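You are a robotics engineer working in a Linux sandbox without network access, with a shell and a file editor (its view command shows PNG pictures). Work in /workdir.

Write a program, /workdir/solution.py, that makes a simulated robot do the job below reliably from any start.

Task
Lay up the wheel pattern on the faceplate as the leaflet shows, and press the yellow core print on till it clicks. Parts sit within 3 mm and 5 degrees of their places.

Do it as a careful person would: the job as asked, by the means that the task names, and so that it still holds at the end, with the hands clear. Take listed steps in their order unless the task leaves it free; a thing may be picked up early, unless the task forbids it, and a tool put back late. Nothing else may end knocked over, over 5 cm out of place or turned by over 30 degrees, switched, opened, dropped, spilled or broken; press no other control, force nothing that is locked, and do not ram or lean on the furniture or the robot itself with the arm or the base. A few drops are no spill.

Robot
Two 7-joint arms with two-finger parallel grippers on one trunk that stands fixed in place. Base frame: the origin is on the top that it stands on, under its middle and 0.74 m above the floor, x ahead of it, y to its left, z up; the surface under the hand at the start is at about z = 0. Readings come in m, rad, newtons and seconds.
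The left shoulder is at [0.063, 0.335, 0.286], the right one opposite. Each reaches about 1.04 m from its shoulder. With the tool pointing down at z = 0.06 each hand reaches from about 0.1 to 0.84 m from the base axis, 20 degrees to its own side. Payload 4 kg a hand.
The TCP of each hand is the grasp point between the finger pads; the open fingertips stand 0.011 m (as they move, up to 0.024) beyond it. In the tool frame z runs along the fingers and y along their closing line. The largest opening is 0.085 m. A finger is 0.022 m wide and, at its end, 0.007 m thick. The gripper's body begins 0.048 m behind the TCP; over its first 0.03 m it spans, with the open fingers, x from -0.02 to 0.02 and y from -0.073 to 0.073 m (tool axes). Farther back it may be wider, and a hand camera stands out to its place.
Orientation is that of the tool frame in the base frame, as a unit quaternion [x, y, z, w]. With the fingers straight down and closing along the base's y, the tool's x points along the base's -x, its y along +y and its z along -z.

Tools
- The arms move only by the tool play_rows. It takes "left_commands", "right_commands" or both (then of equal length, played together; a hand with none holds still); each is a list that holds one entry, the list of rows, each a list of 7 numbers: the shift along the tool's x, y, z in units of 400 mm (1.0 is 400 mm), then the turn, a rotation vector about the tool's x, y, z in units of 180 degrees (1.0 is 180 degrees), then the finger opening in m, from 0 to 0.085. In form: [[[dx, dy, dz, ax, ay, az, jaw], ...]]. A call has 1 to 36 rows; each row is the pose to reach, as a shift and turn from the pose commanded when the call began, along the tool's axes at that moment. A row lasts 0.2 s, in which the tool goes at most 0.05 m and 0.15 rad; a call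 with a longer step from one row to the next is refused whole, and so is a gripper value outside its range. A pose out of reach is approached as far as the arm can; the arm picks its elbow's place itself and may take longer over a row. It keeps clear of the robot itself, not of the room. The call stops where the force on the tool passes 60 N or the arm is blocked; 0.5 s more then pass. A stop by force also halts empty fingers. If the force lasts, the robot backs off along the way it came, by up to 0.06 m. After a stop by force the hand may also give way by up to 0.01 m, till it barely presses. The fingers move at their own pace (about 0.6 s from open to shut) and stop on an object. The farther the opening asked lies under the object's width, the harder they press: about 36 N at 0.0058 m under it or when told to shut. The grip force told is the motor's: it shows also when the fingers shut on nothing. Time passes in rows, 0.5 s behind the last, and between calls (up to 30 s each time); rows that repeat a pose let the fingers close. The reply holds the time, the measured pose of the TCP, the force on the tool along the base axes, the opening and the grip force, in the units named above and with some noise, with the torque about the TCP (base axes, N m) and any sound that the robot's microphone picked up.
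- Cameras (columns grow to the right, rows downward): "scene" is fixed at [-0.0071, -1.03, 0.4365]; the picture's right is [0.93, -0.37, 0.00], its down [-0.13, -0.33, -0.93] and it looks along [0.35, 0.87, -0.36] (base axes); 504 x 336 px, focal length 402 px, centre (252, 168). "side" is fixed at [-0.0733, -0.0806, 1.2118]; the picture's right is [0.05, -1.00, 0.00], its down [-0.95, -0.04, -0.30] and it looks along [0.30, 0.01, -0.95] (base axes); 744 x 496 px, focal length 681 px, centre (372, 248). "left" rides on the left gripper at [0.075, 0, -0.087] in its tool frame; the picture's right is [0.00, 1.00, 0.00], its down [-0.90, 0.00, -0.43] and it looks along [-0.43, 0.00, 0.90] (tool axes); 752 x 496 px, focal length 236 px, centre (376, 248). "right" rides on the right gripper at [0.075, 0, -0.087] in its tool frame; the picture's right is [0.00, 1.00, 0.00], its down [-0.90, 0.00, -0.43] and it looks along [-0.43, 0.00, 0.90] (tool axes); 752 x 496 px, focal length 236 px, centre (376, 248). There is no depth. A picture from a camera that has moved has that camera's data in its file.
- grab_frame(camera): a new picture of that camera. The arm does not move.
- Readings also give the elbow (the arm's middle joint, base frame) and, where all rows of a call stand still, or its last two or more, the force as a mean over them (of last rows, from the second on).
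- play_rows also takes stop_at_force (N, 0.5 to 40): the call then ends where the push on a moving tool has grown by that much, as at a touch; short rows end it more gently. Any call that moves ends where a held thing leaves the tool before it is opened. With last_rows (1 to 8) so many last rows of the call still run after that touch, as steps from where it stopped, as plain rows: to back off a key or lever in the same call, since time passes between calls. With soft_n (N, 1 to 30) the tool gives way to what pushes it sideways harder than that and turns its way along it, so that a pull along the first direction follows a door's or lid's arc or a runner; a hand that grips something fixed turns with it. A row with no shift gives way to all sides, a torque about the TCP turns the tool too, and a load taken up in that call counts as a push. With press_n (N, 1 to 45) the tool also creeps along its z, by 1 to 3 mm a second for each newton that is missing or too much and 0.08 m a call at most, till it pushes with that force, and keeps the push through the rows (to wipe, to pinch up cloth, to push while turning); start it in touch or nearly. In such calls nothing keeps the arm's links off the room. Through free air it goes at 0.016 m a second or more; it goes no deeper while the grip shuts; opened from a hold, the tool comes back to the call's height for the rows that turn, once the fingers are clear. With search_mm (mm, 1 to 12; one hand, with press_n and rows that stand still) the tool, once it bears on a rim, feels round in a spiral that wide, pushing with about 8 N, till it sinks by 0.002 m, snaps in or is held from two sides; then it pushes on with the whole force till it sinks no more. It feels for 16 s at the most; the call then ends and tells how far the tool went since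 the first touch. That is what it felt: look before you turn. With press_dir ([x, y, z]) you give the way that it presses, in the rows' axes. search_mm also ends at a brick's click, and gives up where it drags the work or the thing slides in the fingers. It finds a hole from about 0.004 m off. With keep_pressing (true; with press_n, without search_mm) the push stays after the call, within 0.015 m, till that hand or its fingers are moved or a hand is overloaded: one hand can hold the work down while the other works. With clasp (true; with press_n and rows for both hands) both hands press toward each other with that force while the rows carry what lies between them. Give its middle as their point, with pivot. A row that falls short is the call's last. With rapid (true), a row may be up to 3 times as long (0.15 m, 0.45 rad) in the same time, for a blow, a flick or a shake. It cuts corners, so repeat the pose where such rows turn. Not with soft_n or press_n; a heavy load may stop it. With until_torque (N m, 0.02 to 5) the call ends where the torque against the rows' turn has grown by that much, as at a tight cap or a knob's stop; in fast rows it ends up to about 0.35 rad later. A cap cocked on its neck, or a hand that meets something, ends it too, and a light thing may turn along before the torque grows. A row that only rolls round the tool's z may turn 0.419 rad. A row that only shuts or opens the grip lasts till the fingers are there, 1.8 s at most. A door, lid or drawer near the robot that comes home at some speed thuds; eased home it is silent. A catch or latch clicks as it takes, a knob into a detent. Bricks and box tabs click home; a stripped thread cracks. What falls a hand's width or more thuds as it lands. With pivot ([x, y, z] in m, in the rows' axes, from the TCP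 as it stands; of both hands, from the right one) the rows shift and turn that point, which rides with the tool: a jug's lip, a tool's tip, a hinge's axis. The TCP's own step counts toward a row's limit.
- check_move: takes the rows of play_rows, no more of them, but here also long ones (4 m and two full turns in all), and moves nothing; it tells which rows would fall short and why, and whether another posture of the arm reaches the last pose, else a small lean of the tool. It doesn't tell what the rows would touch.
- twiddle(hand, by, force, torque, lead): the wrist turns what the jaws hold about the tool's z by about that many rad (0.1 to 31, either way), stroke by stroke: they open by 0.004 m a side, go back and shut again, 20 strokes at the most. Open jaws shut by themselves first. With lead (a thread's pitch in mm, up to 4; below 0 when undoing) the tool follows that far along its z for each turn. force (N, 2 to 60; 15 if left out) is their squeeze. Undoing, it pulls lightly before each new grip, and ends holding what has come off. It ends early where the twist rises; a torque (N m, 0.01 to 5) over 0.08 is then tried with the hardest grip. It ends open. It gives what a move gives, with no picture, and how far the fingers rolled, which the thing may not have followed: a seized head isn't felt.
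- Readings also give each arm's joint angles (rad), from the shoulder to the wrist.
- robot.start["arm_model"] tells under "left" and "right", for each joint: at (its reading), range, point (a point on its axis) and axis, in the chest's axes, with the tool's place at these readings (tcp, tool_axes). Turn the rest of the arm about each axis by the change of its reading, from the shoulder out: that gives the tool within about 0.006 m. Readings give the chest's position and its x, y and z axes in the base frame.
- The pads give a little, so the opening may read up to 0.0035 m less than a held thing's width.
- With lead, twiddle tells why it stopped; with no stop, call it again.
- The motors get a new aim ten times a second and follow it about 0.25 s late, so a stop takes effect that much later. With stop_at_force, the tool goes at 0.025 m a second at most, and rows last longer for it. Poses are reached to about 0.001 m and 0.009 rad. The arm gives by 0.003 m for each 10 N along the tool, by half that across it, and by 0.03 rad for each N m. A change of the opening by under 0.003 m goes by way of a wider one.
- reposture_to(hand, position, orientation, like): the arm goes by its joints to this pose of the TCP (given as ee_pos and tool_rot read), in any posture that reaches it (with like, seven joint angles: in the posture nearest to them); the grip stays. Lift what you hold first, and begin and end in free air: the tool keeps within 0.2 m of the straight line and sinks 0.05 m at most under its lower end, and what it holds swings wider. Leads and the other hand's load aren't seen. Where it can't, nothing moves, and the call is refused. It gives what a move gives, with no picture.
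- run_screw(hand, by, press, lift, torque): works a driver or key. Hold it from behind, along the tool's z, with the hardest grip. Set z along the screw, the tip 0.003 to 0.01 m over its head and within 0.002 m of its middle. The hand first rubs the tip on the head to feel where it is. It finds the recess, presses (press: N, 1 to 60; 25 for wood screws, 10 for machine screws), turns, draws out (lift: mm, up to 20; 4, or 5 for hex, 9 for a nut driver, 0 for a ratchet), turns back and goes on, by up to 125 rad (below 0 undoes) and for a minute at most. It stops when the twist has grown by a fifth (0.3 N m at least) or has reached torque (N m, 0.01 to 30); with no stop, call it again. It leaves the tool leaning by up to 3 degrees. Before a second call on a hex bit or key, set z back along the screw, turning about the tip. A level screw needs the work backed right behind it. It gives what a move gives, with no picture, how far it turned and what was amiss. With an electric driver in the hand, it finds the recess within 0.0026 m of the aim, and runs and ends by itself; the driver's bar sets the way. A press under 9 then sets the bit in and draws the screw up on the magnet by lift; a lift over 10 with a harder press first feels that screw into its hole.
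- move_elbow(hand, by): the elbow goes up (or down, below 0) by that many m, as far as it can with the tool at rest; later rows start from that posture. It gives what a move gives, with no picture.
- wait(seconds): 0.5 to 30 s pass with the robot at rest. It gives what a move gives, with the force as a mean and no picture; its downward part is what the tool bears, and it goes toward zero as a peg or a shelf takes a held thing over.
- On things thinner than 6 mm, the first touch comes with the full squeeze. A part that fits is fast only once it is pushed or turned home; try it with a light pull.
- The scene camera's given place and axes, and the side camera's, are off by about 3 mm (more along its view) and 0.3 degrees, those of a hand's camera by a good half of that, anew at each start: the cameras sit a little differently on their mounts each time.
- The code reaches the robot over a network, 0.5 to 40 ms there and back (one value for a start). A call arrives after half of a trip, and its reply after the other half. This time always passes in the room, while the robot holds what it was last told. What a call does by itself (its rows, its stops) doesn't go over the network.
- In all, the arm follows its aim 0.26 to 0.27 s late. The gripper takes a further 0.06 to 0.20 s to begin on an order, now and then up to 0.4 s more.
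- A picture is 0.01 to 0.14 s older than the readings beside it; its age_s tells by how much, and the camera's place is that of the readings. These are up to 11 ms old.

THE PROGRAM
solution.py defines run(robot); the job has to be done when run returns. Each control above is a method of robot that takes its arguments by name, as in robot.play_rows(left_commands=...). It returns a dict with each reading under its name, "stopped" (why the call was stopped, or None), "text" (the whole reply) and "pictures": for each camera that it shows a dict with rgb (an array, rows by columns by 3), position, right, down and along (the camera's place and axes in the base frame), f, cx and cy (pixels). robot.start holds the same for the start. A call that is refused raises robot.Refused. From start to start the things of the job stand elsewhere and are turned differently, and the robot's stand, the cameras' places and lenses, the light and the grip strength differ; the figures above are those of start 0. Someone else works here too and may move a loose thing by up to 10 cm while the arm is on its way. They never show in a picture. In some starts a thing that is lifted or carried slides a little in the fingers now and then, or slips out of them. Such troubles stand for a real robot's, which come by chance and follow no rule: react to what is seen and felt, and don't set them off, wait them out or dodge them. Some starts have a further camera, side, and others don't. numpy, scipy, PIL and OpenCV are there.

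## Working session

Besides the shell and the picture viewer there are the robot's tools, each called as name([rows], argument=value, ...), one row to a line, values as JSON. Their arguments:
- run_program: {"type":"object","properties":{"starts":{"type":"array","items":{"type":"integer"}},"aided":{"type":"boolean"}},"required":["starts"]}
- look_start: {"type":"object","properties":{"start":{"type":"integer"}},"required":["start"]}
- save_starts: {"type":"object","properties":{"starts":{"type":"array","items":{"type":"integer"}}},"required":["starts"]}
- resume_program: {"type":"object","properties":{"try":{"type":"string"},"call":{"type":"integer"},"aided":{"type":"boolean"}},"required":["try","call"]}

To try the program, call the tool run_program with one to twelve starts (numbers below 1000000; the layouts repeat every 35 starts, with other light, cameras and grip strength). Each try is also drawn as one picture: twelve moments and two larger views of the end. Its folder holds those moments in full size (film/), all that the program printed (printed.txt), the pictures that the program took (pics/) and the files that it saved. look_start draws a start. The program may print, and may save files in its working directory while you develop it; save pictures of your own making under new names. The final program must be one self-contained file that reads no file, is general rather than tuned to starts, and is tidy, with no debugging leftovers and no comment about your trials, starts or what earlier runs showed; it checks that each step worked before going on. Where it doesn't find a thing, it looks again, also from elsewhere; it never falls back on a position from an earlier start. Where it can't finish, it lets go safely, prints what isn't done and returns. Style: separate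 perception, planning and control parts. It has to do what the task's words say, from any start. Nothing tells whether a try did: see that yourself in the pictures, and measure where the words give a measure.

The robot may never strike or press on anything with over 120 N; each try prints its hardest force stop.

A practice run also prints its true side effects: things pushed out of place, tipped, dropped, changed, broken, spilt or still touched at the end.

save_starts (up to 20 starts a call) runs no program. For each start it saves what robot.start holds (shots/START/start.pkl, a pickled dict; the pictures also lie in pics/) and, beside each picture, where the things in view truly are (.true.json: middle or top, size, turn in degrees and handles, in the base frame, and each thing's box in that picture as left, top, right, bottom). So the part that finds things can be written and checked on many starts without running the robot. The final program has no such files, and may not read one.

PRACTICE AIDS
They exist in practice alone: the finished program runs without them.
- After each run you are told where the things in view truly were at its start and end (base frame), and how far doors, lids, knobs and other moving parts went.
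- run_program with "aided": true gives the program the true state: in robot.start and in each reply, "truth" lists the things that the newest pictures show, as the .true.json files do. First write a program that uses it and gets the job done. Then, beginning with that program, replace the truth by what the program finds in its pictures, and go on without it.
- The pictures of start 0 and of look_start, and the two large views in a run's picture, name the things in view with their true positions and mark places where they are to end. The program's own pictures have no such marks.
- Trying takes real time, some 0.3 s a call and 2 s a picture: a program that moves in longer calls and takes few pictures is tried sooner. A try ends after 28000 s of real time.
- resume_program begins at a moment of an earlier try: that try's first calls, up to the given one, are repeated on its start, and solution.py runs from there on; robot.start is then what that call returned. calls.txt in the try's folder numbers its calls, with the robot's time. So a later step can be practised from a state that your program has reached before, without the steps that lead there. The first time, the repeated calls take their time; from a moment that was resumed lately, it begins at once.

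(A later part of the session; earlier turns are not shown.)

```bash
cd /workdir; cat dev/src/3_planning.py
```

```text
# ======================================================================================
# Planning
# ======================================================================================

SIDES = {"left": 1, "right": -1}                            # with the sign of the outward azimuth
WRIST = np.array([0.0, 0.0, -0.31])                         # the wrist's centre in the tool frame
WRIST_NEAREST, WRIST_FARTHEST = 0.255, 0.715                # from the shoulder
TWIST_LIMIT, AZIMUTH_LIMIT = np.radians(150), np.radians(125)
HOVER = 0.05                                                # over a part, to look before gripping it
FINGER_PLAYS = (0.016, 0.008)                               # how much wider than a part they open, if there is room
ROUTE_MARGIN, PARTS_TOP = 0.02, 0.028


# ---- the arm's reach

def to_polar(pose, shoulder):
    """The wrist's azimuth and radius about the shoulder, the tool's twist against the arm, its lean and height."""
    x, y, _ = place(pose, WRIST) - shoulder
    yaw, lean = yaw_and_lean(pose)
    return np.array([np.arctan2(y, x), np.hypot(x, y), wrap(yaw - np.arctan2(y, x)), *lean, pose[2, 3]])


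def from_polar(polar, shoulder):
    azimuth, radius, twist, *lean, height = polar
    pose = tool_pose((0.0, 0.0, height), azimuth + twist, lean)
    pose[:2, 3] = arc(radius, azimuth, shoulder[:2]) - (pose[:3, :3] @ WRIST)[:2]
    return pose


def strain(poses, shoulder):
    """How awkward each tool pose is for the arm; infinite where it is out of reach."""
    wrists = poses[:, :3, 3] + poses[:, :3, :3] @ WRIST - shoulder
    azimuths, reaches = np.arctan2(wrists[:, 1], wrists[:, 0]), norm(wrists)
    twists = wrap(np.arctan2(poses[:, 1, 0] + poses[:, 0, 1], poses[:, 0, 0] - poses[:, 1, 1]) - azimuths)
    spare = np.minimum.reduce([reaches - WRIST_NEAREST, WRIST_FARTHEST - reaches, norm(wrists[:, :2]) - 0.2,
                               0.3 * (AZIMUTH_LIMIT - np.abs(azimuths))])
    inward = np.maximum(-azimuths * np.sign(shoulder[1]) - 1.2, 0)
    cost = 0.4 * (twists / TWIST_LIMIT) ** 4 + 0.6 * np.exp(-np.abs(spare) / 0.02) + 0.5 * reaches + 2 * inward
    return np.where((spare > 0) & (np.abs(twists) < TWIST_LIMIT), cost, np.inf)


# ---- clearance

@functools.cache
def hand_body(opening):
    """Balls that stand for the hand, as rows of x, y, z and radius in the tool frame."""
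    half, tip = opening / 2, fingertip_reach(opening)
    sections = np.array([                                   # z, half the width in x, inner y, outer y
        (-0.1, 0.028, 0.0, 0.062), (-0.078, 0.02, 0.0, 0.0635 + 0.25 * half),
        (-0.048, 0.02, 0.55 * half, 0.055 + 0.35 * half), (tip - 0.037, 0.018, half, half + 0.03),
        (tip - 0.026, 0.0135, half, half + 0.016), (tip - 0.018, 0.011, half, half + 0.008),
        (tip, 0.011, half, half + 0.007)])
    balls = []
    for z in np.r_[tip - np.array([0, 0.006, 0.012, 0.018, 0.025, 0.032, 0.039]), np.linspace(-0.034, -0.1, 6)]:
        width, inner, outer = (np.interp(z, sections[:, 0], column) for column in sections.T[1:])
        xs, ys = np.linspace(-width, width, 4), np.linspace(inner, outer, 2 + int((outer - inner) / 0.013))
        balls += [(x, side * y, z, 0.0) for x in xs for y in ys for side in (-1, 1)
                  if abs(x) == width or y in (inner, outer)]
    balls += [(x, y, -0.053, 0.005) for x in (-0.015, -0.005, 0.005, 0.015) for y in np.linspace(-0.025, 0.025, 6)]
    balls += [(0.0, 0.0, z, 0.05) for z in np.linspace(-0.125, -0.33, 9)]
    balls += [(0.075, 0.0, -0.09, 0.024), (0.052, 0.0, -0.11, 0.022)]                   # the hand camera
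    balls += [(0.055, y, -0.16, 0.028) for y in (-0.027, 0.0, 0.027)]                   # the wrist's camera
    return np.array(balls)


def body_holding(opening, kind, held):
    """The hand's body with a part, whose pose in the tool frame is held."""
    return np.vstack([hand_body(opening), at_height(place(held, kind.shape.corners), 0.0)])


def clearance(scene, poses, body, ignore=(), floor=-0.01):
    """For each tool pose, the smallest gap between the body and the scene or a level floor."""
    points = poses[:, None, :3, 3] + body[:, :3] @ poses[:, :3, :3].transpose(0, 2, 1)
    return (np.minimum(scene.distance(points, ignore), points[..., 2] - floor) - body[:, 3]).min(1)


def routes(scene, side, start, goal, body, stay_low=False):
    """Clear ways for the tool from start to goal, as lists of poses, the best first.

    The wrist swings about the shoulder, on a plain or a bulging arc, and rises only as far as it must.
    """
    shoulder = scene.shoulders[side]
    first, last = to_polar(start, shoulder), to_polar(goal, shoulder)
    count = int(max(np.abs(last - first) / (0.06, 0.03, 0.13, 0.1, 0.1, 0.04))) + 3
    shares = np.linspace(0, 1, count)
    end_gaps = clearance(scene, np.array([start, goal]), body, floor=PARTS_TOP)

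    def way(bulge):
        polars = first + np.outer(shares, last - first)
        polars[:, 1] += bulge * np.sin(PI * shares)
        if stay_low:
            polars[:, 5] = min(first[5], last[5])
        poses = np.array([from_polar(polar, shoulder) for polar in polars])
        travelled = np.r_[0, np.cumsum(norm(np.diff(poses[:, :2, 3], axis=0)) + 0.002)]
        needed = np.minimum(np.minimum(end_gaps[0] + 0.2 * travelled, end_gaps[1] + 0.2 * (travelled[-1] - travelled)),
                            ROUTE_MARGIN) - 0.001
        blocked = np.full(count, True)
        while blocked.any() and poses[:, 2, 3].max() < 0.42:
            blocked[blocked] = clearance(scene, poses[blocked], body, floor=PARTS_TOP) < needed[blocked]
            poses[blocked, 2, 3] += 0.01 + 0.1 * poses[blocked, 2, 3]
        heights = maximum_filter1d(poses[:, 2, 3], 3) if stay_low else poses[:, 2, 3]
        poses[:, 2, 3] = np.minimum(np.maximum.accumulate(heights), np.maximum.accumulate(heights[::-1])[::-1])
        reachable = np.isfinite(strain(poses, shoulder))
        if blocked.any() or not (reachable.all() or not reachable[0] and reachable[reachable.argmax():].all()):
            return None
        return poses[:, 2, 3].max() - max(first[5], last[5]), [*poses, goal]

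    detours = []
    for bulge in (0.0, -0.04, 0.04, -0.09, 0.09, -0.15, 0.15, -0.22):
        found = way(bulge)
        if found and found[0] < 0.05:
            yield found[1]
        elif found:
            detours.append(found)
    yield from (poses for _, poses in sorted(detours, key=lambda found: found[0]))


# ---- grips

@dataclass(eq=False)
class Grip:
    tool: np.ndarray        # the tool's pose in the part's frame
    width: float
    cost: float
    steep: bool             # only for standing up a part that lies on its side


@functools.cache
def grips_for(kind):
    """Ways to hold a part: across a segment, on the cross's middle or an arm, or across a round part."""
    shape, leans = kind.shape, [0, 10, 20, 30, 40, -10, -20, -30]
    if kind in SEGMENTS:
        spots = [(arc(PIN_CIRCLE, angle, RING_CENTRE), angle + side * PI / 2, RING_OUTER - RING_INNER, 3 * abs(angle))
                 for angle in np.radians([0, -12, 12, -23, 23, -34, 34]) for side in (-1, 1)]
    elif kind is CROSS:
        spots = [((0.0, 0.0), PI / 4, 0.046, 0.0)] + [((0.037, 0.0), yaw, 0.017, 2.0) for yaw in (0.0, PI)]
    else:
        spots, leans = [((0.0, 0.0), 0.0, 2 * shape.radii[0], 0.0)], leans + [55, 70]
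    gap = 0.002 if shape.height < 0.02 else 0.004 if kind in SEGMENTS else 0.007        # fingertips over the underside
    grips = []
    for (centre, yaw, width, cost), lean in itertools.product(spots, np.radians(leans)):
        tips = gap + FINGER_WIDTH / 2 * abs(np.sin(lean))
        beyond = max(((gap + shape.height) / 2 - tips) / np.cos(lean), 0.005)           # how far they pass the centre
        tool = tool_pose((*centre, tips + beyond * np.cos(lean)), yaw, (0.0, lean))
        grips.append(Grip(tool @ frame((0, 0, beyond - fingertip_reach(width))), width, cost, lean > PI / 4))
    return grips


def backed_off(tools, distance):
    """Tool poses, one or a stack, moved as nearly upward as they can go between the fingers' faces."""
    across = tools[..., :3, 1]
    way = UP - across * across[..., 2:]
    moved = tools.copy()
    moved[..., :3, 3] += distance * way / np.maximum(norm(way), 1e-6)[..., None]
    return moved


def free_seats(scene, kind):
    """The poses on the faceplate where a part of this kind is still wanted."""
    seats = [scene.plate @ level_frame(0, 0, kind.level, angle) for angle in kind.seat_angles]
    if kind in SEGMENTS:
        seats = [seat @ level_frame(PIN_CIRCLE, 0, 0) for seat in seats]
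    return [seat for seat in seats
            if not any(part.kind is kind and norm(part.pose[:3, 3] - seat[:3, 3]) < 0.03 for part in scene.laid)]


@dataclass(eq=False)
class Stance:
    """A hand at a part, about to grip it or to let it go."""
    side: str
    grip: Grip
    part: Part
    pose: np.ndarray        # the part's
    opening: float
    cost: float = 0.0

    @property
    def tool(self):
        return self.pose @ self.grip.tool

    @property
    def hold(self):
        return self.side, self.grip


def workable(scene, stances):
    """The stances that are in reach and clear of the scene, with their costs."""
    kept = []
    for (side, opening, part), group in itertools.groupby(stances, lambda s: (s.side, s.opening, s.part)):
        group = list(group)
        tools = np.array([stance.tool for stance in group])
        costs = sum(strain(raised(tools, height), scene.shoulders[side]) for height in (0.0, HOVER)) / 2
        costs += np.arccos(np.clip(-tools[:, 2, 2], -1, 1)) * np.where(tools[:, 2, 0] > 0, 0.75, 1.5)
        costs += np.where(np.abs(tools[:, 2, 1]) < 0.7, 2 * np.abs(tools[:, 2, 1]), np.inf)
        for distance, least, weight, floor in ((0.0, 0.0015, 0.0, -0.0005), (0.008, 0.003, 3.0, -0.01),
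                                               (0.025, 0.003, 0.0, -0.01), (HOVER, 0.003, 3.0, -0.01)):
            live = np.isfinite(costs)
            gaps = clearance(scene, backed_off(tools[live], distance), hand_body(opening), [part], floor)
            costs[live] += np.where(gaps > least, weight * np.exp(-np.abs(gaps) / 0.004), np.inf)
        kept += [replace(stance, cost=cost) for stance, cost in zip(group, costs) if np.isfinite(cost)]
    return kept


def stances_at(scene, part, poses, holds):
    """Workable stances at a part in any of these poses, for these pairs of side and grip."""
    poses = [same for pose in poses for same in Part(part.kind, pose).same_poses()]
    for play in FINGER_PLAYS:
        stances = workable(scene, [Stance(side, grip, part, pose, grip.width + play)
                                   for side, grip in holds for pose in poses])
        if stances:
            break
    return stances


def holds_of(stances):
    return list(dict.fromkeys(stance.hold for stance in stances))


def pair_up(picks, puts, reluctance):
    """Transfers as (cost, pick, put), each with one hand and one grip, the cheapest first."""
    by_hold = {}
    for put in puts:
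        by_hold.setdefault(put.hold, []).append(put)
    pairs = [(pick.cost + put.cost + pick.grip.cost + reluctance(pick.hold)
              + 0.04 * abs(wrap(yaw_of(put.tool) - yaw_of(pick.tool))), pick, put)
             for pick in picks for put in by_hold.get(pick.hold, ())]
    return sorted(pairs, key=lambda pair: pair[0])


def resting_poses(scene, part):
    """Free places on the bench where a part can wait for another grip, the roomiest for both arms first."""
    spots = at_height(np.mgrid[0.15:0.65:0.04, -0.6:0.61:0.04].reshape(2, -1).T, 0.012)
    room = np.minimum(scene.distance(spots, [part]), 0.07)
    stretch = np.max([np.abs(norm(spots[:, :2] - shoulder[:2]) - 0.45) for shoulder in scene.shoulders.values()], 0)
    for spot in spots[np.argsort(stretch - 5 * room)]:
        for yaw in np.arange(0, part.kind.symmetry or 1e-3, PI / 6):
            pose = level_frame(spot[0], spot[1], 0.0, yaw)
            if scene.distance(place(pose, part.kind.shape.corners), [part]).min() > 0.025:
                yield pose


def transfers(scene, parts, reluctance):
    """Ways to bring one of these like parts nearer its seat, as chains of stances, the best first.

    A chain is a pick and a put on the seat or, where no grip suits both, a pick and a put
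    on the bench, followed by the pick and put that will finish it. reluctance gives the
    extra cost of a pair of side and grip.
    """
    kind = parts[0].kind
    holds = list(itertools.product(SIDES, grips_for(kind)))
    picks = [stance for part in parts for stance in stances_at(scene, part, [part.pose], holds)]
    carried = parts[0] if len(parts) == 1 else Part(kind, scene.plate)
    seats = stances_at(scene, carried, free_seats(scene, kind), [hold for hold in holds if not hold[1].steep])
    direct = pair_up(picks, seats, reluctance)
    yield from (pair[1:] for pair in direct if pair[0] < 4.5)
    chains = [(cost - 2.5, pick, put) for cost, pick, put in direct if cost >= 4.5]
    for part in parts if seats else ():
        own = [pick for pick in picks if pick.part is part]
        for pose in itertools.islice(resting_poses(scene, part), 60 if own else 0):
            puts = stances_at(scene, part, [pose], holds_of(own))
            onward = pair_up(stances_at(scene, part, [pose], holds_of(seats)) if puts else [], seats, reluctance)
            chains += [(first[0] + second[0], *first[1:], *second[1:])
                       for first in pair_up(own, puts, reluctance)[:6] for second in onward[:6]]
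    yield from (chain[1:] for chain in sorted(chains, key=lambda chain: chain[0]))


def spare_puts(scene, part, hold):
    """Stances in which a hand can leave the part that it holds on the bench."""
    for pose in itertools.islice(resting_poses(scene, part), 200):
        yield from sorted(stances_at(scene, part, [pose], [hold]), key=lambda put: put.cost)[:1]


# ---- places to look from

def station(scene, side, outward, twist=0.0):
    """A high tool pose that overlooks the bench; outward is the arm's azimuth toward its own side."""
    return from_polar((SIDES[side] * outward, 0.37, twist, 0.0, 0.2, 0.35), scene.shoulders[side])


def viewpoints(scene, side, target, distance, twists, aside=0.0):
    """Tool poses with about these twists whose camera sees the target from this distance, the best first.

    aside puts the target to one side of the picture, as a share of the distance.
    """
    offset = target - scene.shoulders[side]
    sight = CAMERA_MOUNT[:3, 3] + distance * np.array([-0.15, aside, 0.99])
    leans = list(itertools.product(np.radians([0, -12, 12, -24, 24]), repeat=2))
    poses = np.array([tool_pose((0, 0, 0), np.arctan2(offset[1], offset[0]) + twist, lean)
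                      for twist in twists for lean in leans])
    poses[:, :3, 3] = target - poses[:, :3, :3] @ sight
    costs = strain(poses, scene.shoulders[side]) + 2 * np.arccos(np.clip(-poses[:, 2, 2], -1, 1))
    costs[clearance(scene, poses, hand_body(FULL_OPENING), floor=PARTS_TOP) < ROUTE_MARGIN] = np.inf
    return [poses[k] for k in np.argsort(costs) if np.isfinite(costs[k])]
```

```bash
cd /workdir; cat dev/src/4_control.py
```

```text
# ======================================================================================
# Control
# ======================================================================================

ROWS_PER_CALL = 36
ROW_SHIFT, ROW_TURN = 0.035, 0.13                           # the longest step in one row
SQUEEZE = 0.01                                              # how far under a part's width the fingers are asked
LIGHT_PUSH = 5                                              # newtons
GIVE = 0.0005                                               # metres for each newton, a little under the arm's own


def in_steps(start, poses, shift=ROW_SHIFT):
    """The way from start through the poses, cut into steps that fit a row."""
    steps = []
    for pose in poses:
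        leg = difference(pose, start)
        count = int(np.ceil(max(norm(leg[:3]) / shift, norm(leg[3:]) / ROW_TURN) - 1e-4))
        steps += [nudged(start, leg * (k + 1) / count) for k in range(count)]
        start = pose
    return steps or [start]


class Slipped(Exception):
    """The part has left the fingers."""


class Hand:
    """One arm with its gripper and its camera.

    Rows count from the commanded pose, which the readings show only with the joints' rounding
    error. So the commanded pose, the aim, is reckoned along and drawn slowly toward the readings.
    """

    def __init__(self, robot, side):
        self.robot, self.side, self.eye = robot, side, Eye()
        self.reply = robot.start
        self.opening = FULL_OPENING
        self.load, self.load_width = None, None             # the held part, its pose in the tool frame
        self.clicked = False
        self._forget_aim()

    def reading(self, name):
        return np.asarray(self.reply[f"{self.side}_{name}"], float)

    @property
    def tool(self):
        return frame(self.reading("ee_pos"), Rotation.from_quat(self.reading("tool_rot")).as_matrix())

    @property
    def width(self):
        return float(self.reading("width"))

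    @property
    def force(self):
        return self.reading("wrist_force")

    @property
    def shoulder(self):
        joints = self.robot.start["arm_model"][self.side]["point"]
        chest = frame(self.robot.start["chest position"], np.array(self.robot.start["chest axes"]).T)
        return place(chest, (joints[0][0], joints[0][1], joints[1][2]))

    def _forget_aim(self):
        self.aim, self.aim_doubt = self.tool, np.full(6, 1 + norm(self.force) ** 2)

    def _settle_aim(self, goal):
        self.aim_doubt[:3] += self.aim_doubt[3] * (norm(goal[:3, 3] - self.aim[:3, 3]) / 0.15) ** 2
        self.aim_doubt += 0.02
        self.aim, surprise = goal, difference(self.tool, goal)
        if norm(self.force) > 3:
            return
        gain = self.aim_doubt / (self.aim_doubt + 1)
        self.aim, self.aim_doubt = nudged(goal, gain * surprise), self.aim_doubt * (1 - gain)
        if norm(surprise[:3]) > 0.0035:
            self._forget_aim()

    def _commands(self, poses):
        rows, angles = [], np.zeros(3)
        for step in inverse(self.aim) @ np.array(poses):
            short = turn_vector(step[:3, :3])
            long = short * (1 - 2 * PI / max(norm(short), 1e-9))
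            angles = long if norm(short) > 0.5 and norm(long - angles) < norm(short - angles) else short
            rows.append([*step[:3, 3] / 0.4, *angles / PI, self.opening])
        return {f"{self.side}_commands": [np.round(rows, 6).tolist()]}

    def _play(self, poses, **options):
        self.reply = self.robot.play_rows(**self._commands(poses), **options)
        heard = str(self.reply.get("heard"))
        self.clicked = (self.clicked or "snap" in heard or "click" in heard) and "pop" not in heard
        fell_short = any("out of reach" in key for key in self.reply)
        if self.reply["stopped"] or fell_short or "press_n" in options:
            self._forget_aim()
        elif poses[-1] is not self.aim:
            self._settle_aim(poses[-1])
        if self.load and self.width < self.load_width - 0.7 * SQUEEZE:
            self.load = None
            raise Slipped
        return not (self.reply["stopped"] or fell_short)

    def can_follow(self, poses):
        sample = [poses[k] for k in np.unique(np.linspace(0, len(poses) - 1, ROWS_PER_CALL).astype(int))]
        try:
            return "every row is in reach" in self.robot.check_move(**self._commands(sample))["text"]
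        except self.robot.Refused:
            return False

    def move(self, poses, shift=ROW_SHIFT, **options):
        """Move through the poses. False if the arm was stopped or fell short."""
        steps = in_steps(self.aim, poses, shift)
        steps.append(steps[-1])
        while steps:
            turns = [norm(difference(step, self.aim)[3:]) for step in steps[:ROWS_PER_CALL]]
            count = next((k for k, angle in enumerate(turns) if angle > 2.9), len(turns))
            if not self._play(steps[:count], **options):
                return False
            steps = steps[count:]
        return True

    def rise(self, height):
        return self.move([raised(self.aim, height)], 0.015)

    def set_opening(self, opening):
        self.opening = float(np.clip(opening, 0, FULL_OPENING))
        self._play([self.aim] * 3)

    def grip(self, kind, grip):
        """Shut the fingers on a part. False if they do not find its width."""
        self.set_opening(grip.width - SQUEEZE)
        if abs(self.width - grip.width) < 0.005:
            self.load, self.load_width = Part(kind, inverse(grip.tool)), self.width
        return self.load is not None

    def let_go(self, opening):
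        self.load = None
        self.set_opening(opening)

    def _press(self, poses, force, **options):
        self._play(poses, press_n=force, press_dir=(-self.aim[2, :3]).tolist(), **options)

    def slide_down(self, depth):
        """Push down lightly, giving way sideways, until the tool has sunk this far or sinks no more."""
        floor, height = self.tool[2, 3] - depth, np.inf
        while floor + 0.001 < self.tool[2, 3] < height - 0.001:
            height = self.tool[2, 3]
            self._press([self.aim] * min(int((height - floor) / 0.0018) + 3, ROWS_PER_CALL), LIGHT_PUSH, soft_n=1.5)

    def press_home(self, force):
        self._press([self.aim] * 6, force)

    def feel_for_pins(self):
        """Spiral under a light push until the held part's bore takes its pin, then follow it down."""
        self._press([self.aim] * 3, LIGHT_PUSH, search_mm=4)

    def wiggle(self, centre):
        """Press down lightly while circling and rocking about an upright axis through the centre."""
        about = frame(centre)
        poses = [about @ level_frame(*arc(0.0009, 1.3 * phase), 0.0, 0.025 * np.sin(phase)) @ inverse(about) @ self.aim
                 for phase in np.arange(20) * PI / 5]
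        self._press(poses + [self.aim] * 3, LIGHT_PUSH)

    def ease_off(self):
        """Step back from whatever pushes on the tool, until it hardly bears."""
        for _ in range(6):
            if norm(self.force) < 2:
                break
            self._play([frame(GIVE * self.force) @ self.aim] * 4)
        self._forget_aim()

    def stand_up(self):
        """Bring the arm into its plain posture, elbow up, with the tool where it is."""
        azimuth, _, twist = to_polar(self.tool, self.shoulder)[:3]
        sense = np.sign(self.robot.start["arm_model"][self.side]["axis"][0][2])
        plain = np.array([sense * azimuth, 0.3, 0.0, 1.6, 0.0, 1.25, sense * twist])
        if np.abs(self.reading("joint angles") - plain)[::2].max() > 0.5:
            try:
                self.reply = self.robot.reposture_to(hand=self.side, position=self.reading("ee_pos").tolist(),
                                                     orientation=self.reading("tool_rot").tolist(), like=plain.tolist())
            except self.robot.Refused:
                return
            self._forget_aim()

    def look(self):
        return View(self.robot.grab_frame(camera=self.side)["pictures"][self.side], self.eye, self.width)
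```

```bash
cd /workdir; cat dev/src/5_job.py
```

```text
# ======================================================================================
# The job
# ======================================================================================

PARKED = np.radians(60)                                     # the azimuth at which an idle arm waits
SURVEY = np.radians([60, 10, -40])
INSPECTION = (((0, 30, -30), 0.55), ((0, 30, -30), -0.55), ((90, -90, 60, -60), 0.55))      # twists, aside
OVER_PINS = 0.025                                           # where a carried part is looked at
CLEAR_OF_PINS = 0.08                                        # a lift that takes a part off any pin
NEARLY_HOME = 0.0035
CLICK_FORCES, TAMPING_FORCE = (12, 18), 30                  # newtons


class Unfinished(Exception):
    """The job cannot go on."""


class Job:
    def __init__(self, robot):
        self.robot = robot
        self.hands = {side: Hand(robot, side) for side in SIDES}
        self.scene = Scene({side: hand.shoulder for side, hand in self.hands.items()})
        self.busy = None                                    # the hand that is not parked
        self.lost_at = []                                   # where parts were last before they went missing
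        self.setbacks = Counter()                           # failed transfers, for each pair of side and grip

    # ---- moving about

    def swing_to(self, hand, goal):
        """Move high over the bench, where nothing stands."""
        first, last = (to_polar(pose, hand.shoulder) for pose in (hand.aim, goal))
        return hand.move([from_polar(polar, hand.shoulder) for polar in np.linspace(first, last, 12)[1:]])

    def checked_route(self, hand, goal, body, then=(), **options):
        ways = itertools.islice(routes(self.scene, hand.side, hand.aim, goal, body, **options), 4)
        return next((way for way in ways if hand.can_follow(way + list(then))), None)

    def travel(self, hand, goal):
        """Take the empty hand to a pose. False if there is no way or it was stopped."""
        way = self.checked_route(hand, goal, hand_body(max(hand.opening, round(hand.width, 2))))
        return way is not None and hand.move(way)

    def use(self, side):
        """Make room for a hand by parking the other one."""
        if self.busy and self.busy.side != side:
            self.park(self.busy)
        self.busy = self.hands[side]
        return self.busy

    def park(self, hand):
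        twist = np.clip(to_polar(hand.aim, hand.shoulder)[2], -1.0, 1.0)
        goal = station(self.scene, hand.side, PARKED, twist)
        if not self.travel(hand, goal):
            hand.rise(max(goal[2, 3] - hand.aim[2, 3], 0))
            self.swing_to(hand, goal)
        hand.stand_up()
        self.busy = None

    def look_from(self, hand, poses):
        """A view from the first of these poses that the hand gets to."""
        return next((hand.look() for pose in poses[:4] if self.travel(hand, pose)), None)

    # ---- getting to know the bench

    def survey(self):
        for hand in self.hands.values():
            self.swing_to(hand, station(self.scene, hand.side, PARKED, to_polar(hand.aim, hand.shoulder)[2]))
            hand.stand_up()
        views = []
        for twist in (0.0, 1.5, -1.5):
            for hand in self.hands.values():
                for outward in SURVEY[::-1]:
                    self.swing_to(hand, station(self.scene, hand.side, outward, twist))
                    views.append(hand.look())
            if find_fixtures(views, self.scene):
                break
        else:
            raise Unfinished("the faceplate or the leaflet is not to be seen")
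        for side in self.hands:
            self.measure_plate(self.use(side))
        for view in views:
            update_loose_parts(view, self.scene)

    def measure_plate(self, hand):
        """Find the faceplate as this arm sees it, and calibrate the arm's camera on it."""
        views = []
        for twists in np.radians([(-80, -60), (10, -10), (80, 60), (130, 110), (-130, -110)]):
            views.append(self.look_from(hand, viewpoints(self.scene, hand.side, self.scene.plate[:3, 3], 0.21, twists)))
            views = [view for view in views if view]
            if len(views) >= 3 and calibrate(hand.eye, views, self.scene.plate) > 0.6:
                self.scene.plate = hand.eye.plate
                return
        raise Unfinished("the faceplate's pins could not be measured")

    def sides(self):
        return sorted(SIDES, key=lambda side: self.hands[side] is not self.busy)

    def view_of(self, point):
        """A view of the bench around a point; None if neither hand gets there."""
        for side in self.sides():
            poses = viewpoints(self.scene, side, np.r_[point[:2], 0.02], 0.26, np.radians([0, 45, -45, 90, -90]))
            view = poses and self.look_from(self.use(side), poses)
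            if view:
                return view
        return None

    def inspect(self, colour, spot, guesses=()):
        """Look from three sides for a part that is not yet known and may lie any way up."""
        for side in self.sides():
            plans = [viewpoints(self.scene, side, np.r_[spot[:2], 0.04], 0.21, np.radians(twists), aside)
                     for twists, aside in INSPECTION]
            if sum(map(bool, plans)) > 1:
                views = [view for poses in plans if (view := self.look_from(self.use(side), poses))]
                if len(views) > 1:
                    return find_stray_part(views, self.scene, colour, spot, guesses)
        return None

    def search(self, kind):
        """Look about until one more part of this kind is known: where one was lost, then everywhere."""
        scene, tried = self.scene, []
        known = len(scene.loose_of(kind))
        lookalikes = [part.middle for part in scene.loose if part.kind is not kind and part.kind.colour == kind.colour]
        close = map(self.view_of, self.lost_at + lookalikes)
        wide = (self.look_from(self.use(side), [station(scene, side, outward, twist)])
                for twist, side, outward in itertools.product((0.0, 1.5, -1.5), self.sides(), SURVEY))
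        for view in filter(None, itertools.chain(close, wide)):
            spots = [spot for spot in unexplained_spots(view, scene, kind.colour)
                     if all(norm(spot - other) > 0.03 for other in tried)][:2]
            tried += spots
            part = next(filter(None, (self.inspect(kind.colour, spot) for spot in spots)), None)
            if part:
                scene.loose.append(part)
            update_loose_parts(view, scene)
            if len(scene.loose_of(kind)) > known:
                return

    # ---- one transfer

    def choose(self, kind):
        """The best transfer that the arms say they can do. Parts that lie askew come first."""
        verdicts, parts, busy = {}, self.scene.loose_of(kind), self.busy

        def reluctance(hold):
            return 0.7 * self.setbacks[hold] + 0.1 * (self.hands[hold[0]] is not busy)

        def reachable(stance):
            if stance not in verdicts:
                verdicts[stance] = self.checked_route(self.use(stance.side), raised(stance.tool, 2 * HOVER),
                                                      hand_body(stance.opening), then=[stance.tool]) is not None
            return verdicts[stance]

        for group in filter(None, [*([part] for part in parts if not part.flat), [part for part in parts if part.flat]]):
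            verdicts.clear()
            for chain in transfers(self.scene, group, reluctance):
                if all(verdicts.get(stance, True) for stance in chain) and all(map(reachable, chain[::-1])):
                    return chain
                if len(verdicts) > 60:
                    break
        return None

    def lose_track(self, part):
        self.scene.forget(part)
        self.lost_at.append(part.middle)

    def pick_up(self, hand, pick):
        """Grip the part after a last look at it, and lift it. False if it is not in the hand."""
        hand.set_opening(pick.opening)
        if not self.travel(hand, backed_off(pick.tool, HOVER)):
            self.setbacks[pick.hold] += 1
            return False
        part = confirm_part(hand.look(), self.scene, pick.part)
        if part is None:
            self.lose_track(pick.part)
            return False
        pick = replace(pick, part=part, pose=part.same_pose_nearest(pick.pose))
        if not workable(self.scene, [pick]):
            return False
        hand.move([backed_off(pick.tool, HOVER - 0.005)], 0.015)
        self.scene.forget(part)
        if hand.move([pick.tool], 0.005, stop_at_force=6) and hand.grip(part.kind, pick.grip):
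            hand.rise(HOVER if part.flat else CLEAR_OF_PINS)
            return True
        hand.set_opening(pick.opening)
        hand.move([backed_off(hand.aim, HOVER)], 0.01)
        self.lose_track(part)
        self.setbacks[pick.hold] += 1
        return False

    def carry(self, hand, goal):
        """Take the loaded hand to a pose, keeping low. False if there is no way or it was stopped."""
        body = body_holding(round(hand.load_width, 3), hand.load.kind, hand.load.pose)
        way = self.checked_route(hand, goal, body, stay_low=True)
        return way is not None and hand.move(way, 0.03)

    def thread(self, hand, goal, pin_height):
        """Lower the held part over its pins until the tool is at the goal. True once the part is home."""
        def height():
            return hand.tool[2, 3] - goal[2, 3]

        engaged = pin_height - 0.0055
        hand.move([raised(goal, pin_height + OVER_PINS), raised(goal, pin_height + 0.005)], 0.01)
        hand.clicked = False
        hand.move([raised(goal, pin_height - 0.008)], 0.0012, stop_at_force=3)
        if engaged < height() < pin_height - 0.002:
            hand.slide_down(0.003)
        if height() > engaged:
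            hand.feel_for_pins()
        if height() > engaged:
            return False
        hand.slide_down(height())
        if height() > NEARLY_HOME:
            hand.wiggle((hand.tool @ hand.load.pose)[:3, 3])
            hand.slide_down(height())
        if hand.load.kind is CORE_PRINT and height() < 2 * NEARLY_HOME:
            for force in CLICK_FORCES:
                if not hand.clicked:
                    hand.press_home(force)
            return True
        return height() < NEARLY_HOME

    def tamp(self, hand, seat):
        """Press the core print, standing on its pin, with the shut fingertips."""
        on_top = tool_pose(place(seat, (0, 0, CORE_PRINT.shape.height + fingertip_reach(0))), yaw_and_lean(hand.aim)[0])
        hand.rise(0.02)
        hand.set_opening(0.002)
        if hand.move([raised(on_top, 0.03), raised(on_top, 0.01)], 0.01):
            hand.move([on_top], 0.002, stop_at_force=4)
            hand.press_home(TAMPING_FORCE)
            hand.ease_off()
            hand.rise(0.02)
        hand.set_opening(FULL_OPENING)

    def seat(self, hand, put):
        """Carry the held part to its seat, lay it there and check it. False if it is still in the hand."""
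        kind = put.part.kind
        seat = hand.eye.plate @ inverse(self.scene.plate) @ put.pose
        pin_height = (PIN_TOP if kind in SEGMENTS else POST_TOP) - seat[2, 3]
        for _ in range(3):
            if not self.carry(hand, raised(seat @ put.grip.tool, pin_height + OVER_PINS)):
                return False
            load = find_held_part(hand.look(), hand.load)
            if load is None:
                return False
            hand.load, goal = load, seat @ inverse(load.pose)
            if norm(difference(goal, put.tool)[3:5]) > 0.12 or not hand.can_follow([raised(goal, pin_height), goal]):
                return False
            home = self.thread(hand, goal, pin_height)
            hand.ease_off()
            if home:
                break
            hand.move([raised(hand.aim, goal[2, 3] + pin_height + OVER_PINS - hand.aim[2, 3])], 0.005)
        else:
            return False
        if kind in SEGMENTS:
            hand.move([frame(0.0015 * seat[:3, 0]) @ hand.aim])     # outward, to leave room for its neighbours
        hand.let_go(put.opening)
        hand.rise(pin_height + 0.015)
        self.check_seat(hand, Part(kind, put.pose), seat)
        return True

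    def check_seat(self, hand, part, seat):
        """Enter a part that was felt to go home as laid, unless the pictures show it elsewhere."""
        seen_home = confirm_seat(hand.look(), part.kind, seat)
        if part.kind is CORE_PRINT and seen_home and not hand.clicked:
            self.tamp(hand, seat)
            seen_home = confirm_seat(hand.look(), part.kind, seat)
        fast = hand.clicked or part.kind is not CORE_PRINT
        if not seen_home:
            found = self.inspect(part.kind.colour, part.middle, [Part(part.kind, seat)])
            if found and found.kind is part.kind and not found.lies_at(seat):
                part, fast = found, False
        (self.scene.laid if fast else self.scene.loose).append(part)

    def set_down(self, hand, hold, puts=()):
        """Put the held part on the bench: as planned if that can be reached, else on any free place."""
        kind = hand.load.kind
        spare = spare_puts(self.scene, Part(kind, hand.tool @ hand.load.pose), hold)
        for put in itertools.islice(itertools.chain(puts, spare), 20):
            if self.carry(hand, raised(put.tool, HOVER)):
                hand.move([raised(put.tool, -0.008)], 0.004, stop_at_force=4)
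                hand.ease_off()
                hand.let_go(put.opening)
                hand.rise(HOVER)
                self.scene.loose.append(Part(kind, put.pose))
                return
        raise Unfinished(f"there is no place to put the {kind.name} down")

    def transfer(self, pick, put, *onward):
        hand = self.use(pick.side)
        try:
            if not self.pick_up(hand, pick):
                return
            if onward:
                self.set_down(hand, pick.hold, [put])
            elif not self.seat(hand, put):
                self.setbacks[pick.hold] += 1
                self.set_down(hand, pick.hold)
        except Slipped:
            self.lost_at.append(hand.tool[:3, 3])
            hand.rise(HOVER)

    # ---- the whole job

    def lay(self, kind):
        """Lay all parts of one kind."""
        for _ in range(4 * kind.count + 8):
            wanted, known = self.scene.still_to_lay(kind), len(self.scene.loose_of(kind))
            if not wanted:
                return
            if not known or self.lost_at and known < wanted:
                self.search(kind)
            self.lost_at = []
            if not self.scene.loose_of(kind):
                raise Unfinished(f"no {kind.name} is to be seen")
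            chain = self.choose(kind)
            if chain:
                self.transfer(*chain)
            else:
                for part in self.scene.loose_of(kind):
                    self.lose_track(part)
        if self.scene.still_to_lay(kind):
            raise Unfinished(f"the {kind.name} could not be gripped and laid")

    def stand_clear(self):
        """Lower whatever is still held until it rests, let go, and park the arm."""
        hand = self.busy
        if hand and hand.load:
            hand.load = None
            hand.move([raised(hand.aim, -hand.aim[2, 3])], 0.004, stop_at_force=4)
            hand.let_go(hand.load_width + FINGER_PLAYS[0])
            hand.rise(CLEAR_OF_PINS)
        if hand:
            self.park(hand)

    def run(self):
        try:
            self.survey()
            for kind in LEAFLET_ORDER:
                self.lay(kind)
        except (Unfinished, self.robot.Refused) as trouble:
            left = [f"{count} x {kind.name}" for kind in LEAFLET_ORDER if (count := self.scene.still_to_lay(kind))]
            print(f"Not done: {trouble}. Still to lay: {', '.join(left)}.")
        self.stand_clear()


def run(robot):
    Job(robot).run()
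```

```bash
cd /workdir; cat dev/lib.py dev/hook.py dev/inject.py dev/build.py dev/ed.py dev/util.py dev/f.sh tmp/notamp.py; cat dev/events.py
```

```text
import glob,sys
sys.path.insert(0,'/workdir/dev')
SRC='\n\n'.join(open(f).read() for f in sorted(glob.glob('/workdir/dev/src/*.py')))
open('/workdir/tmp/all.py','w').write(SRC)
exec(compile(SRC,'/workdir/tmp/all.py','exec'))
from truth import truth
from sheet import load
import util,time,pickle,json
np.set_printoptions(suppress=True,precision=4,linewidth=170)
NAME={'notched pine segment':PINE_SEGMENT,'mahogany segment':MAHOGANY_SEGMENT,'spoke cross':CROSS,'low hub':LOW_HUB,'tall hub':TALL_HUB,'core print':CORE_PRINT}
PAL=np.array([(60,90,200),(160,160,160),(240,210,120),(130,60,30),(255,0,0),(255,255,0),(0,200,0),(0,0,0)],np.uint8)
PLATES={0:(.35,-.1),1:(.35,-.2),2:(.35,0),3:(.25,0.05),4:(.35,.2),5:(.35,0),6:(.25,.3),7:(.35,.1),8:(.35,.05),9:(.35,0),10:(.35,-.2),11:(.35,0),12:(.3,.15),13:(.35,.2),14:(.35,-.3),15:(.35,.1),16:(.35,.1),17:(.35,0),18:(.35,.2),19:(.35,0),20:(.35,.1),21:(.35,.05),22:(.35,.05),23:(.35,0),24:(.35,-.2)}
def true_part(t):
    k=NAME[t['name']]; R=turn((0,0,np.radians(t['yaw'])))
    return Part(k,frame(np.array(t['centre'])-R@k.shape.middle,R))
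def true_scene(i):
    T=truth(i);L=[t for t in T if t['name']=='leaflet'][0]
    sc=Scene({'left':np.array([.06,.33,.286]),'right':np.array([.06,-.33,.286])})
    sc.plate=level_frame(*PLATES[i],PLATE_TOP); sc.wall=PLATES[i][0]+.428
    sc.leaflet=level_frame(*L['centre'][:2],0,np.radians(L['yaw']+90))@level_frame(-.093,0,0)
    sc.planks=[(level_frame(*t['centre'][:2],0,np.radians(t['yaw'])),.135,.04) for t in T if 'plank' in t['name']]
    sc.loose=[true_part(t) for t in T if t['name'] in NAME]
    return sc
def overlay(view,parts,im=None,col=(0,255,0)):
    im=view.rgb.astype(np.uint8).copy() if im is None else im
    for p in parts:
        for u in view.project(part_edges(view,p)[0]): cv2.circle(im,tuple(np.int32(np.clip(u,-9,999)+.5)),0,col,-1)
    return im
class Run:
    def __init__(s,name):
        d=glob.glob(f'/workdir/runs/{name:03d}_*')[0] if isinstance(name,int) else name
        s.rec=pickle.load(open(d+'/rec.pkl','rb'));s.eyes={'left':Eye(),'right':Eye()}
        s.pics=[n for n,(a,k,r) in enumerate(s.rec) if a=='grab_frame']
        for side in s.eyes:
            first=[n for n in s.pics if s.rec[n][1]['camera']==side]
            if first: s.view(first[0])
    def pic(s,n):
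        side=s.rec[n][1]['camera'];p=dict(s.rec[n][2]['pictures'][side]);p['rgb']=cv2.imdecode(p['rgb'],1);return side,p
    def reading(s,n,key):
        return next(s.rec[m][2][key] for m in range(n,-1,-1) if isinstance(s.rec[m][2],dict) and key in s.rec[m][2])
    def view(s,n):
        side,p=s.pic(n);return View(p,s.eyes[side],s.reading(n,side+'_width'))
    def calibrate(s,plate):
        """calibrate both eyes as the run did"""
        for side in s.eyes:
            first=next(n for n,(a,k,r) in enumerate(s.rec) if a=='play_rows' and 'stop_at_force' in k)
            ns=[n for n in s.pics[6:] if s.rec[n][1]['camera']==side and n<first][:3]
            calibrate(s.eyes[side],[s.view(n) for n in ns],plate)
    def truth(s,n):
        return [t for t in s.reading(n,'truth') if t['name'] in NAME]


# ---- development hook (not part of the final program)
import pickle as _pk, time as _tm, traceback as _tb, os as _os
_LOG = open("log.txt", "w")
_REC = []
def _say(*a):
    print(*a, file=_LOG, flush=True)
np.set_printoptions(suppress=True, precision=4, linewidth=200, legacy="1.25")
class _Rec:
    def __init__(s, r):
        s.r, s.start, s.Refused, s.n = r, r.start, r.Refused, 0
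        _REC.append(("start", {}, s._slim(r.start)))
    def _slim(s, rep):
        rep = dict(rep)
        rep["pictures"] = {c: {**p, "rgb": cv2.imencode(".png", np.asarray(p["rgb"], np.uint8))[1]} for c, p in (rep.get("pictures") or {}).items()}
        return rep
    def __getattr__(s, name):
        def call(**k):
            s.n += 1
            try:
                rep = getattr(s.r, name)(**k)
            except s.Refused as e:
                _say(s.n, name, "REFUSED", e); _REC.append((name, k, ("refused", str(e)))); raise
            _REC.append((name, k, s._slim(rep)))
            side = k.get("hand") or k.get("camera") or ("left" if "left_commands" in k else "right")
            opts = {a: b for a, b in k.items() if "commands" not in a and a not in ("hand", "camera", "position", "orientation", "like")}
            if name == "check_move":
                if "every row" not in rep["text"]: _say(" ", s.n, "check", side, rep["text"][:260])
            elif name == "grab_frame":
                _say(" ", s.n, "pic", side)
            else:
                known = ("ee_pos", "tool_rot", "force", "torque", "width", "joint angles", "elbow", "chest", "text", "clock", "pictures", "stopped", "truth", "joints allow")
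                _say(" ", s.n, name[:4], side[0], len(k.get(side + "_commands", [[]])[0]), opts or "", "t", rep["clock"], rep[side + "_ee_pos"], "w", rep[side + "_width"], "F", rep[side + "_wrist_force"],
                     "q", np.round(rep[side + "_joint angles"], 1), (rep["stopped"] or "")[:110], {a: b for a, b in rep.items() if not any(x in a for x in known)} or "")
            return rep
        return call
def _mm(step): return np.r_[step[:3] * 1000, np.degrees(step[3:])].round(1)
def _trace(owner, name, show):
    f = getattr(owner, name) if not isinstance(owner, dict) else owner[name]
    def g(*a, **k):
        t = _tm.process_time(); r = f(*a, **k)
        try: text = show(r, *a, **k)
        except Exception as e: text = "trace error " + repr(e)
        if text is not None: _say(f"{name} [{_tm.process_time() - t:.1f}s]", text)
        return r
    owner.__setitem__(name, g) if isinstance(owner, dict) else setattr(owner, name, g)
def _parts(ps): return "; ".join(f"{p.kind.name[:4]} {p.middle[0]:.3f},{p.middle[1]:.3f},{np.degrees(yaw_of(p.pose)):.0f}" + (f" z{p.middle[2]:.3f} tilt{np.degrees(tilt_of(p.pose)):.0f}" if tilt_of(p.pose) > .03 else "") for p in ps)
#TRACES#
def run(robot):
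    try:
        Job(_Rec(robot)).run()
    except Exception:
        _say(_tb.format_exc()); print(_tb.format_exc()[-600:])
    finally:
        _pk.dump(_REC, open("rec.pkl", "wb"))
# drop test: open the fingers somewhere along a carry
_CHANCE = {LOW_HUB: .7, PINE_SEGMENT: .3, CROSS: .7, MAHOGANY_SEGMENT: .3, TALL_HUB: .7, CORE_PRINT: .8}
_carry, _done, _rng = Job.carry, set(), []
def _dropping_carry(job, hand, goal):
    if not _rng: _rng.append(np.random.default_rng(int(np.asarray(job.robot.start["pictures"]["scene"]["rgb"]).sum()) + _SEED))
    key = len(job.scene.laid)
    if key not in _done:
        _done.add(key)
        if _rng[0].random() < _CHANCE[hand.load.kind]:
            way = job.checked_route(hand, goal, body_holding(round(hand.load_width, 3), hand.load.kind, hand.load.pose), stay_low=True)
            if way:
                steps = in_steps(hand.aim, way, 0.03); k = int(len(steps) * _rng[0].random() ** _BIAS)
                steps += [steps[-1]] * 3
                if k > 30: hand.move(steps[:k - 30]); steps, k = steps[k - 30:], 30
                cmd = hand._commands(steps[:k + 3]); name = hand.load.kind.name
                for row in list(cmd.values())[0][0][k:]: row[6] = hand.load_width + 0.008
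                hand.reply = hand.robot.play_rows(**cmd); hand._forget_aim()
                try: hand.set_opening(hand.opening)
                finally:
                    T = hand.robot.wait(seconds=1.5).get("truth", [])
                    T = sorted((t for t in T if name in t["name"]), key=lambda t: norm(np.array(t["centre"]) - steps[k][:3, 3]))
                    _say("INJECT", name, "at", steps[k][:3, 3].round(3), "from plate", round(norm(steps[k][:2, 3] - job.scene.plate[:2, 3]), 3), "->", [(t["centre"], t["yaw"], t.get("tilt")) for t in T[:1]])
    return _carry(job, hand, goal)
Job.carry = _dropping_carry
import glob,sys
src='\n\n'.join(open(f).read() for f in sorted(glob.glob('/workdir/dev/src/*.py')))
if 'final' not in sys.argv:
    extra=open('/workdir/dev/traces.py').read()
    if 'drop' in sys.argv: extra+=f'_SEED,_BIAS={sys.argv[2]},{sys.argv[3]}\n'+open('/workdir/dev/inject.py').read()
    if 'with' in sys.argv: extra+=open(sys.argv[sys.argv.index('with')+1]).read()
    src+=open('/workdir/dev/hook.py').read().replace('#TRACES#',extra)
compile(src,'s','exec')
open('/workdir/solution.py','w').write(src)
print(len(src.splitlines()),'lines')
def edit(path, pairs):
    path='/workdir/dev/src/'+path
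    s=open(path).read()
    for a,b in pairs:
        assert s.count(a)==1,(path,a,s.count(a))
        s=s.replace(a,b)
    open(path,'w').write(s)
import json,numpy as np,cv2,pickle
from PIL import Image
def pic(path):
    p=json.load(open(path+'.json'))
    for k in ('position','right','down','along'): p[k]=np.array(p[k],float)
    p['rgb']=np.array(Image.open(path+'.png').convert('RGB'))
    return p
def proj(p,X):
    d=np.asarray(X)-p['position']
    z=d@p['along']
    return np.stack([p['cx']+p['f']*(d@p['right'])/z,p['cy']+p['f']*(d@p['down'])/z],-1)
def ray(p,u,v):
    return p['along']+p['right']*(u-p['cx'])/p['f']+p['down']*(v-p['cy'])/p['f']
def hit(p,u,v,z):
    d=ray(p,u,v); return p['position']+d*(z-p['position'][2])/d[2]
def rect(p,c,half,z,res):
    n=int(2*half/res); g=(np.arange(n)-(n-1)/2)*res
    X=np.stack(np.broadcast_arrays(c[0]-g[:,None],c[1]-g[None,:],z),-1)
    uv=(proj(p,X)-0.5).astype(np.float32)
    return cv2.remap(p['rgb'],uv[...,0],uv[...,1],cv2.INTER_CUBIC)
def grid(im,half,res,step=0.01):
    im=im.copy();n=im.shape[0]
    for k in range(-int(half/step),int(half/step)+1):
        a=int(round((n-1)/2+k*step/res))
        for j in range(-int(half/step),int(half/step)+1):
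            b=int(round((n-1)/2+j*step/res))
            cv2.circle(im,(a,b),1 if (k%5 or j%5) else 2,(0,255,0),-1)
    return im
def save(im,path): Image.fromarray(im).save(path)
def tile(ims,c):
    ims=list(ims)
    while len(ims)%c: ims.append(np.zeros_like(ims[0]))
    return np.vstack([np.hstack(ims[i:i+c]) for i in range(0,len(ims),c)])
f () 
{ 
    awk -v a=$2 -v b=$3 '{ if ($1 ~ /^[0-9]+$/) n=$1; if (n>=a && n<=b) print }' runs/$1/log.txt | sed -E 's/ q \[[^]]*\]//; s/, .press_dir.: \[[^]]*\]//; s/\((right|left) hand\)//; s/the force on the tool changed by as much as was asked.*/FORCE/; s/array//g' | cut -c1-${4:-200}
}
CLICK_FORCES = ()
"""anomalies in run logs"""
import sys,re,glob,numpy as np
dirs=[d for a in sys.argv[1:] for d in sorted(glob.glob(f'/workdir/runs/{a}*'),key=lambda d:int(d.split('start')[1]))]
num=lambda s: np.array(re.findall(r'-?\d+\.\d*',s),float)
for d in dirs:
    L=open(d+'/log.txt').read().splitlines()
    last=[l for l in L if re.match(r'\s+\d+ (play|repo)',l)][-1]
    print('==',d.split('/')[-1],'calls',last.split()[0],'t',re.search(r' t ([\d.]+)',last)[1],'searches',sum('search_mm' in l for l in L),open(d+'/printed.txt').read().strip()[-300:])
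    kind='';n=''
    for l in L:
        m=re.match(r'\s+(\d+) ',l)
        if m: n=m[1]
        show=None; l=l.replace('array','')
        if l.startswith('choose'):
            kind=l.split("'")[1]
            if l.count("'left'")+l.count("'right'")!=2: show=l[:300]
        elif l.startswith('find_held'):
            v=num(l.split(']',1)[1])
            if len(v)<6 or np.abs(v[:3]).max()>3.3 or np.abs(v[3:6]).max()>3: show=l
        elif l.startswith(('pick_up','seat','confirm_seat')) and 'True' not in l: show=l
        elif l.startswith('thread'):
            v=num(l.split("'off'")[1])
            if 'True' not in l or np.abs(v[:3]).max()>3.3 or np.abs(v[3:]).max()>2: show=l
        elif l.startswith(('search','find_stray','set_down','INJECT','nudge','push')): show=l[:260]
        elif l.startswith(('!','Traceback')) or 'REFUSED' in l or 'Error' in l: show=l[:250]
        elif m and ' check ' in l[:16]: pass
        elif m and ' play ' in l:
            rows=int(l.split()[3]); s=re.search(r'stopped in row (\d+)',l)
            short=re.sub(r' q \[[^]]*\]|, .press_dir.: \[[^]]*\]|\((left|right) hand\)','',l).replace('the force on the tool changed by as much as was asked','FORCE|').split('|')[0][:200]
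            F=num(l.split(' F ')[1])[:3]
            if (s and not any(x in l for x in ('search_mm',"force': 3","force': 4"))) or 'reach' in l or ('heard' in l and 'snap' not in l) or 'left the' in l or np.linalg.norm(F[:2])>7 or abs(F[2])>22: show=short
        if show: print('  ',n,kind[:8],show.strip())
```

```bash
cd /workdir; ls runs | tr '\n' ' '; echo; cat dev/traces.py; grep -l "left the\|Slipped\|slipped" runs/*/log.txt | tr '\n' ' '
```

```text
003_start0 004_start0 005_start0 006_start0 007_start0 008_start0 008_start1 008_start2 008_start3 009_start10 009_start11 009_start4 009_start5 009_start6 009_start7 009_start8 009_start9 010_start7 011_start12 011_start13 011_start14 011_start15 011_start16 011_start17 011_start18 011_start19 011_start20 011_start21 011_start22 011_start7 012_start7 013_start23 013_start24 014_start35 014_start36 014_start37 014_start38 014_start39 014_start40 
_G = globals()
_trace(_G, "find_fixtures", lambda r, v, s: (r, s.wall, None if s.plate is None else s.plate[:3, 3], None if s.leaflet is None else s.leaflet[:2, 3], [(p[:2, 3], round(a, 2), round(b, 2)) for p, a, b in s.planks]))
_trace(_G, "calibrate", lambda r, e, v, p: (round(r, 2), e.plate[:3, 3], np.degrees(yaw_of(e.plate)).round(2), _mm(difference(e.mount, CAMERA_MOUNT))))
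_trace(_G, "update_loose_parts", lambda r, v, s: _parts(s.loose))
_trace(Job, "choose", lambda r, j, k: (k.name, r and [(s.side, round(s.cost, 1), s.tool[:3, 3].round(3), np.degrees(to_polar(s.tool, j.scene.shoulders[s.side])[2:5]).round()) for s in r], r and round(r[0].grip.cost, 1)))
_trace(Job, "pick_up", lambda r, *a: r)
_trace(Job, "seat", lambda r, *a: r)
_trace(Job, "thread", lambda r, j, h, g, p: (r, "height", round((h.tool[2, 3] - g[2, 3]) * 1000, 1), "off", _mm(difference(h.tool, g))))
_trace(Job, "set_down", lambda r, *a: "done")
_trace(Job, "search", lambda r, j, k: (k.name, _parts(j.scene.loose_of(k))))
_trace(_G, "unexplained_spots", lambda r, *a: [s[:2].round(3) for s in r])
_trace(_G, "find_stray_part", lambda r, v, s, c, spot, *a: (spot[:2].round(3), len(v), r and (_parts([r]), "support", round(fit_part(v, r, ANYHOW, blockers_near(s, r), (2,))[1], 2))))
_trace(_G, "confirm_seat", lambda r, v, k, s: (r, k.name) + (lambda f: ("support", round(f[1], 2), _mm(difference(f[0].pose, s))))(fit_part([v], Part(k, s), ON_SEAT)))
_trace(_G, "find_held_part", lambda r, v, l: "NOT MADE OUT" if r is None else _mm(difference(r.pose, l.pose)))
runs/011_start12/log.txt runs/011_start15/log.txt runs/011_start16/log.txt runs/014_start35/log.txt runs/014_start39/log.txt 
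```

```bash
cd /workdir; for d in runs/008* runs/009* runs/011* runs/013*; do grep -n -B3 -i "left the\|leaves" $d/log.txt 2>/dev/null | sed -E 's/ q \[[^]]*\]//; s/array//g' | cut -c1-230 | sed "s|^|$(basename $d) |" | tail -n 8; done | head -80
```

```text
011_start12 95-  91 play l 8 {'stop_at_force': 8} t 183.5 [0.3435, 0.4115, 0.0262] w 0.0517 F [-0.8, -0.1, 0.7]  
011_start12 96-  92 play l 3  t 184.8 [0.3439, 0.4117, 0.0264] w 0.0368 F [0.5, 0.8, 1.0]  
011_start12 97:  93 play l 5  t 186.8 [0.3432, 0.4119, 0.0767] w 0.0253 F [-0.2, 1.5, -0.3] stopped in row 5 (left hand): the held thing left the tool; the commanded pose is now the measured one 
011_start12 --
011_start12 186-  179 play l 3  t 333.6 [0.3377, 0.6564, 0.0239] w 0.0468 F [0.5, 0.4, -0.2]  
011_start12 187-  180 play l 5  t 335.2 [0.3389, 0.6564, 0.0743] w 0.0468 F [0.1, 1.0, 0.0]  
011_start12 188-pick_up [0.3s] True
011_start12 189:  182 play l 30  t 337.9 [0.4209, 0.4658, 0.0754] w 0.0366 F [-0.2, 0.6, 0.1] stopped in row 11 (left hand): the held thing left the tool; the commanded pose is now the measured one 
011_start15 260-  248 play l 4  t 476.4 [0.1962, -0.3192, 0.0594] w 0.0517 F [0.3, 0.3, 0.0]  
011_start15 261-  249 play l 8 {'stop_at_force': 8} t 478.5 [0.1961, -0.319, 0.0288] w 0.0517 F [0.1, -0.4, 0.8]  
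011_start15 262-  250 play l 3  t 480.1 [0.1958, -0.3188, 0.0283] w 0.0367 F [0.5, -0.2, -0.2]  
011_start15 263:  251 play l 5  t 482.1 [0.1955, -0.3182, 0.077] w 0.0258 F [0.1, 1.0, -0.3] stopped in row 5 (left hand): the held thing left the tool; the commanded pose is now the measured one 
011_start16 320-  303 play r 3  t 605.4 [0.3492, -0.3995, 0.0306] w 0.0307 F [0.4, -0.2, 0.2]  
011_start16 321-  304 play r 5  t 607.0 [0.3502, -0.3988, 0.08] w 0.0307 F [0.4, 0.8, 0.1]  
011_start16 322-pick_up [0.3s] True
011_start16 323:  306 play r 27  t 610.4 [0.4395, -0.1446, 0.0786] w 0.0205 F [0.2, 0.2, 0.5] stopped in row 14 (right hand): the held thing left the tool; the commanded pose is now the measured one 
```

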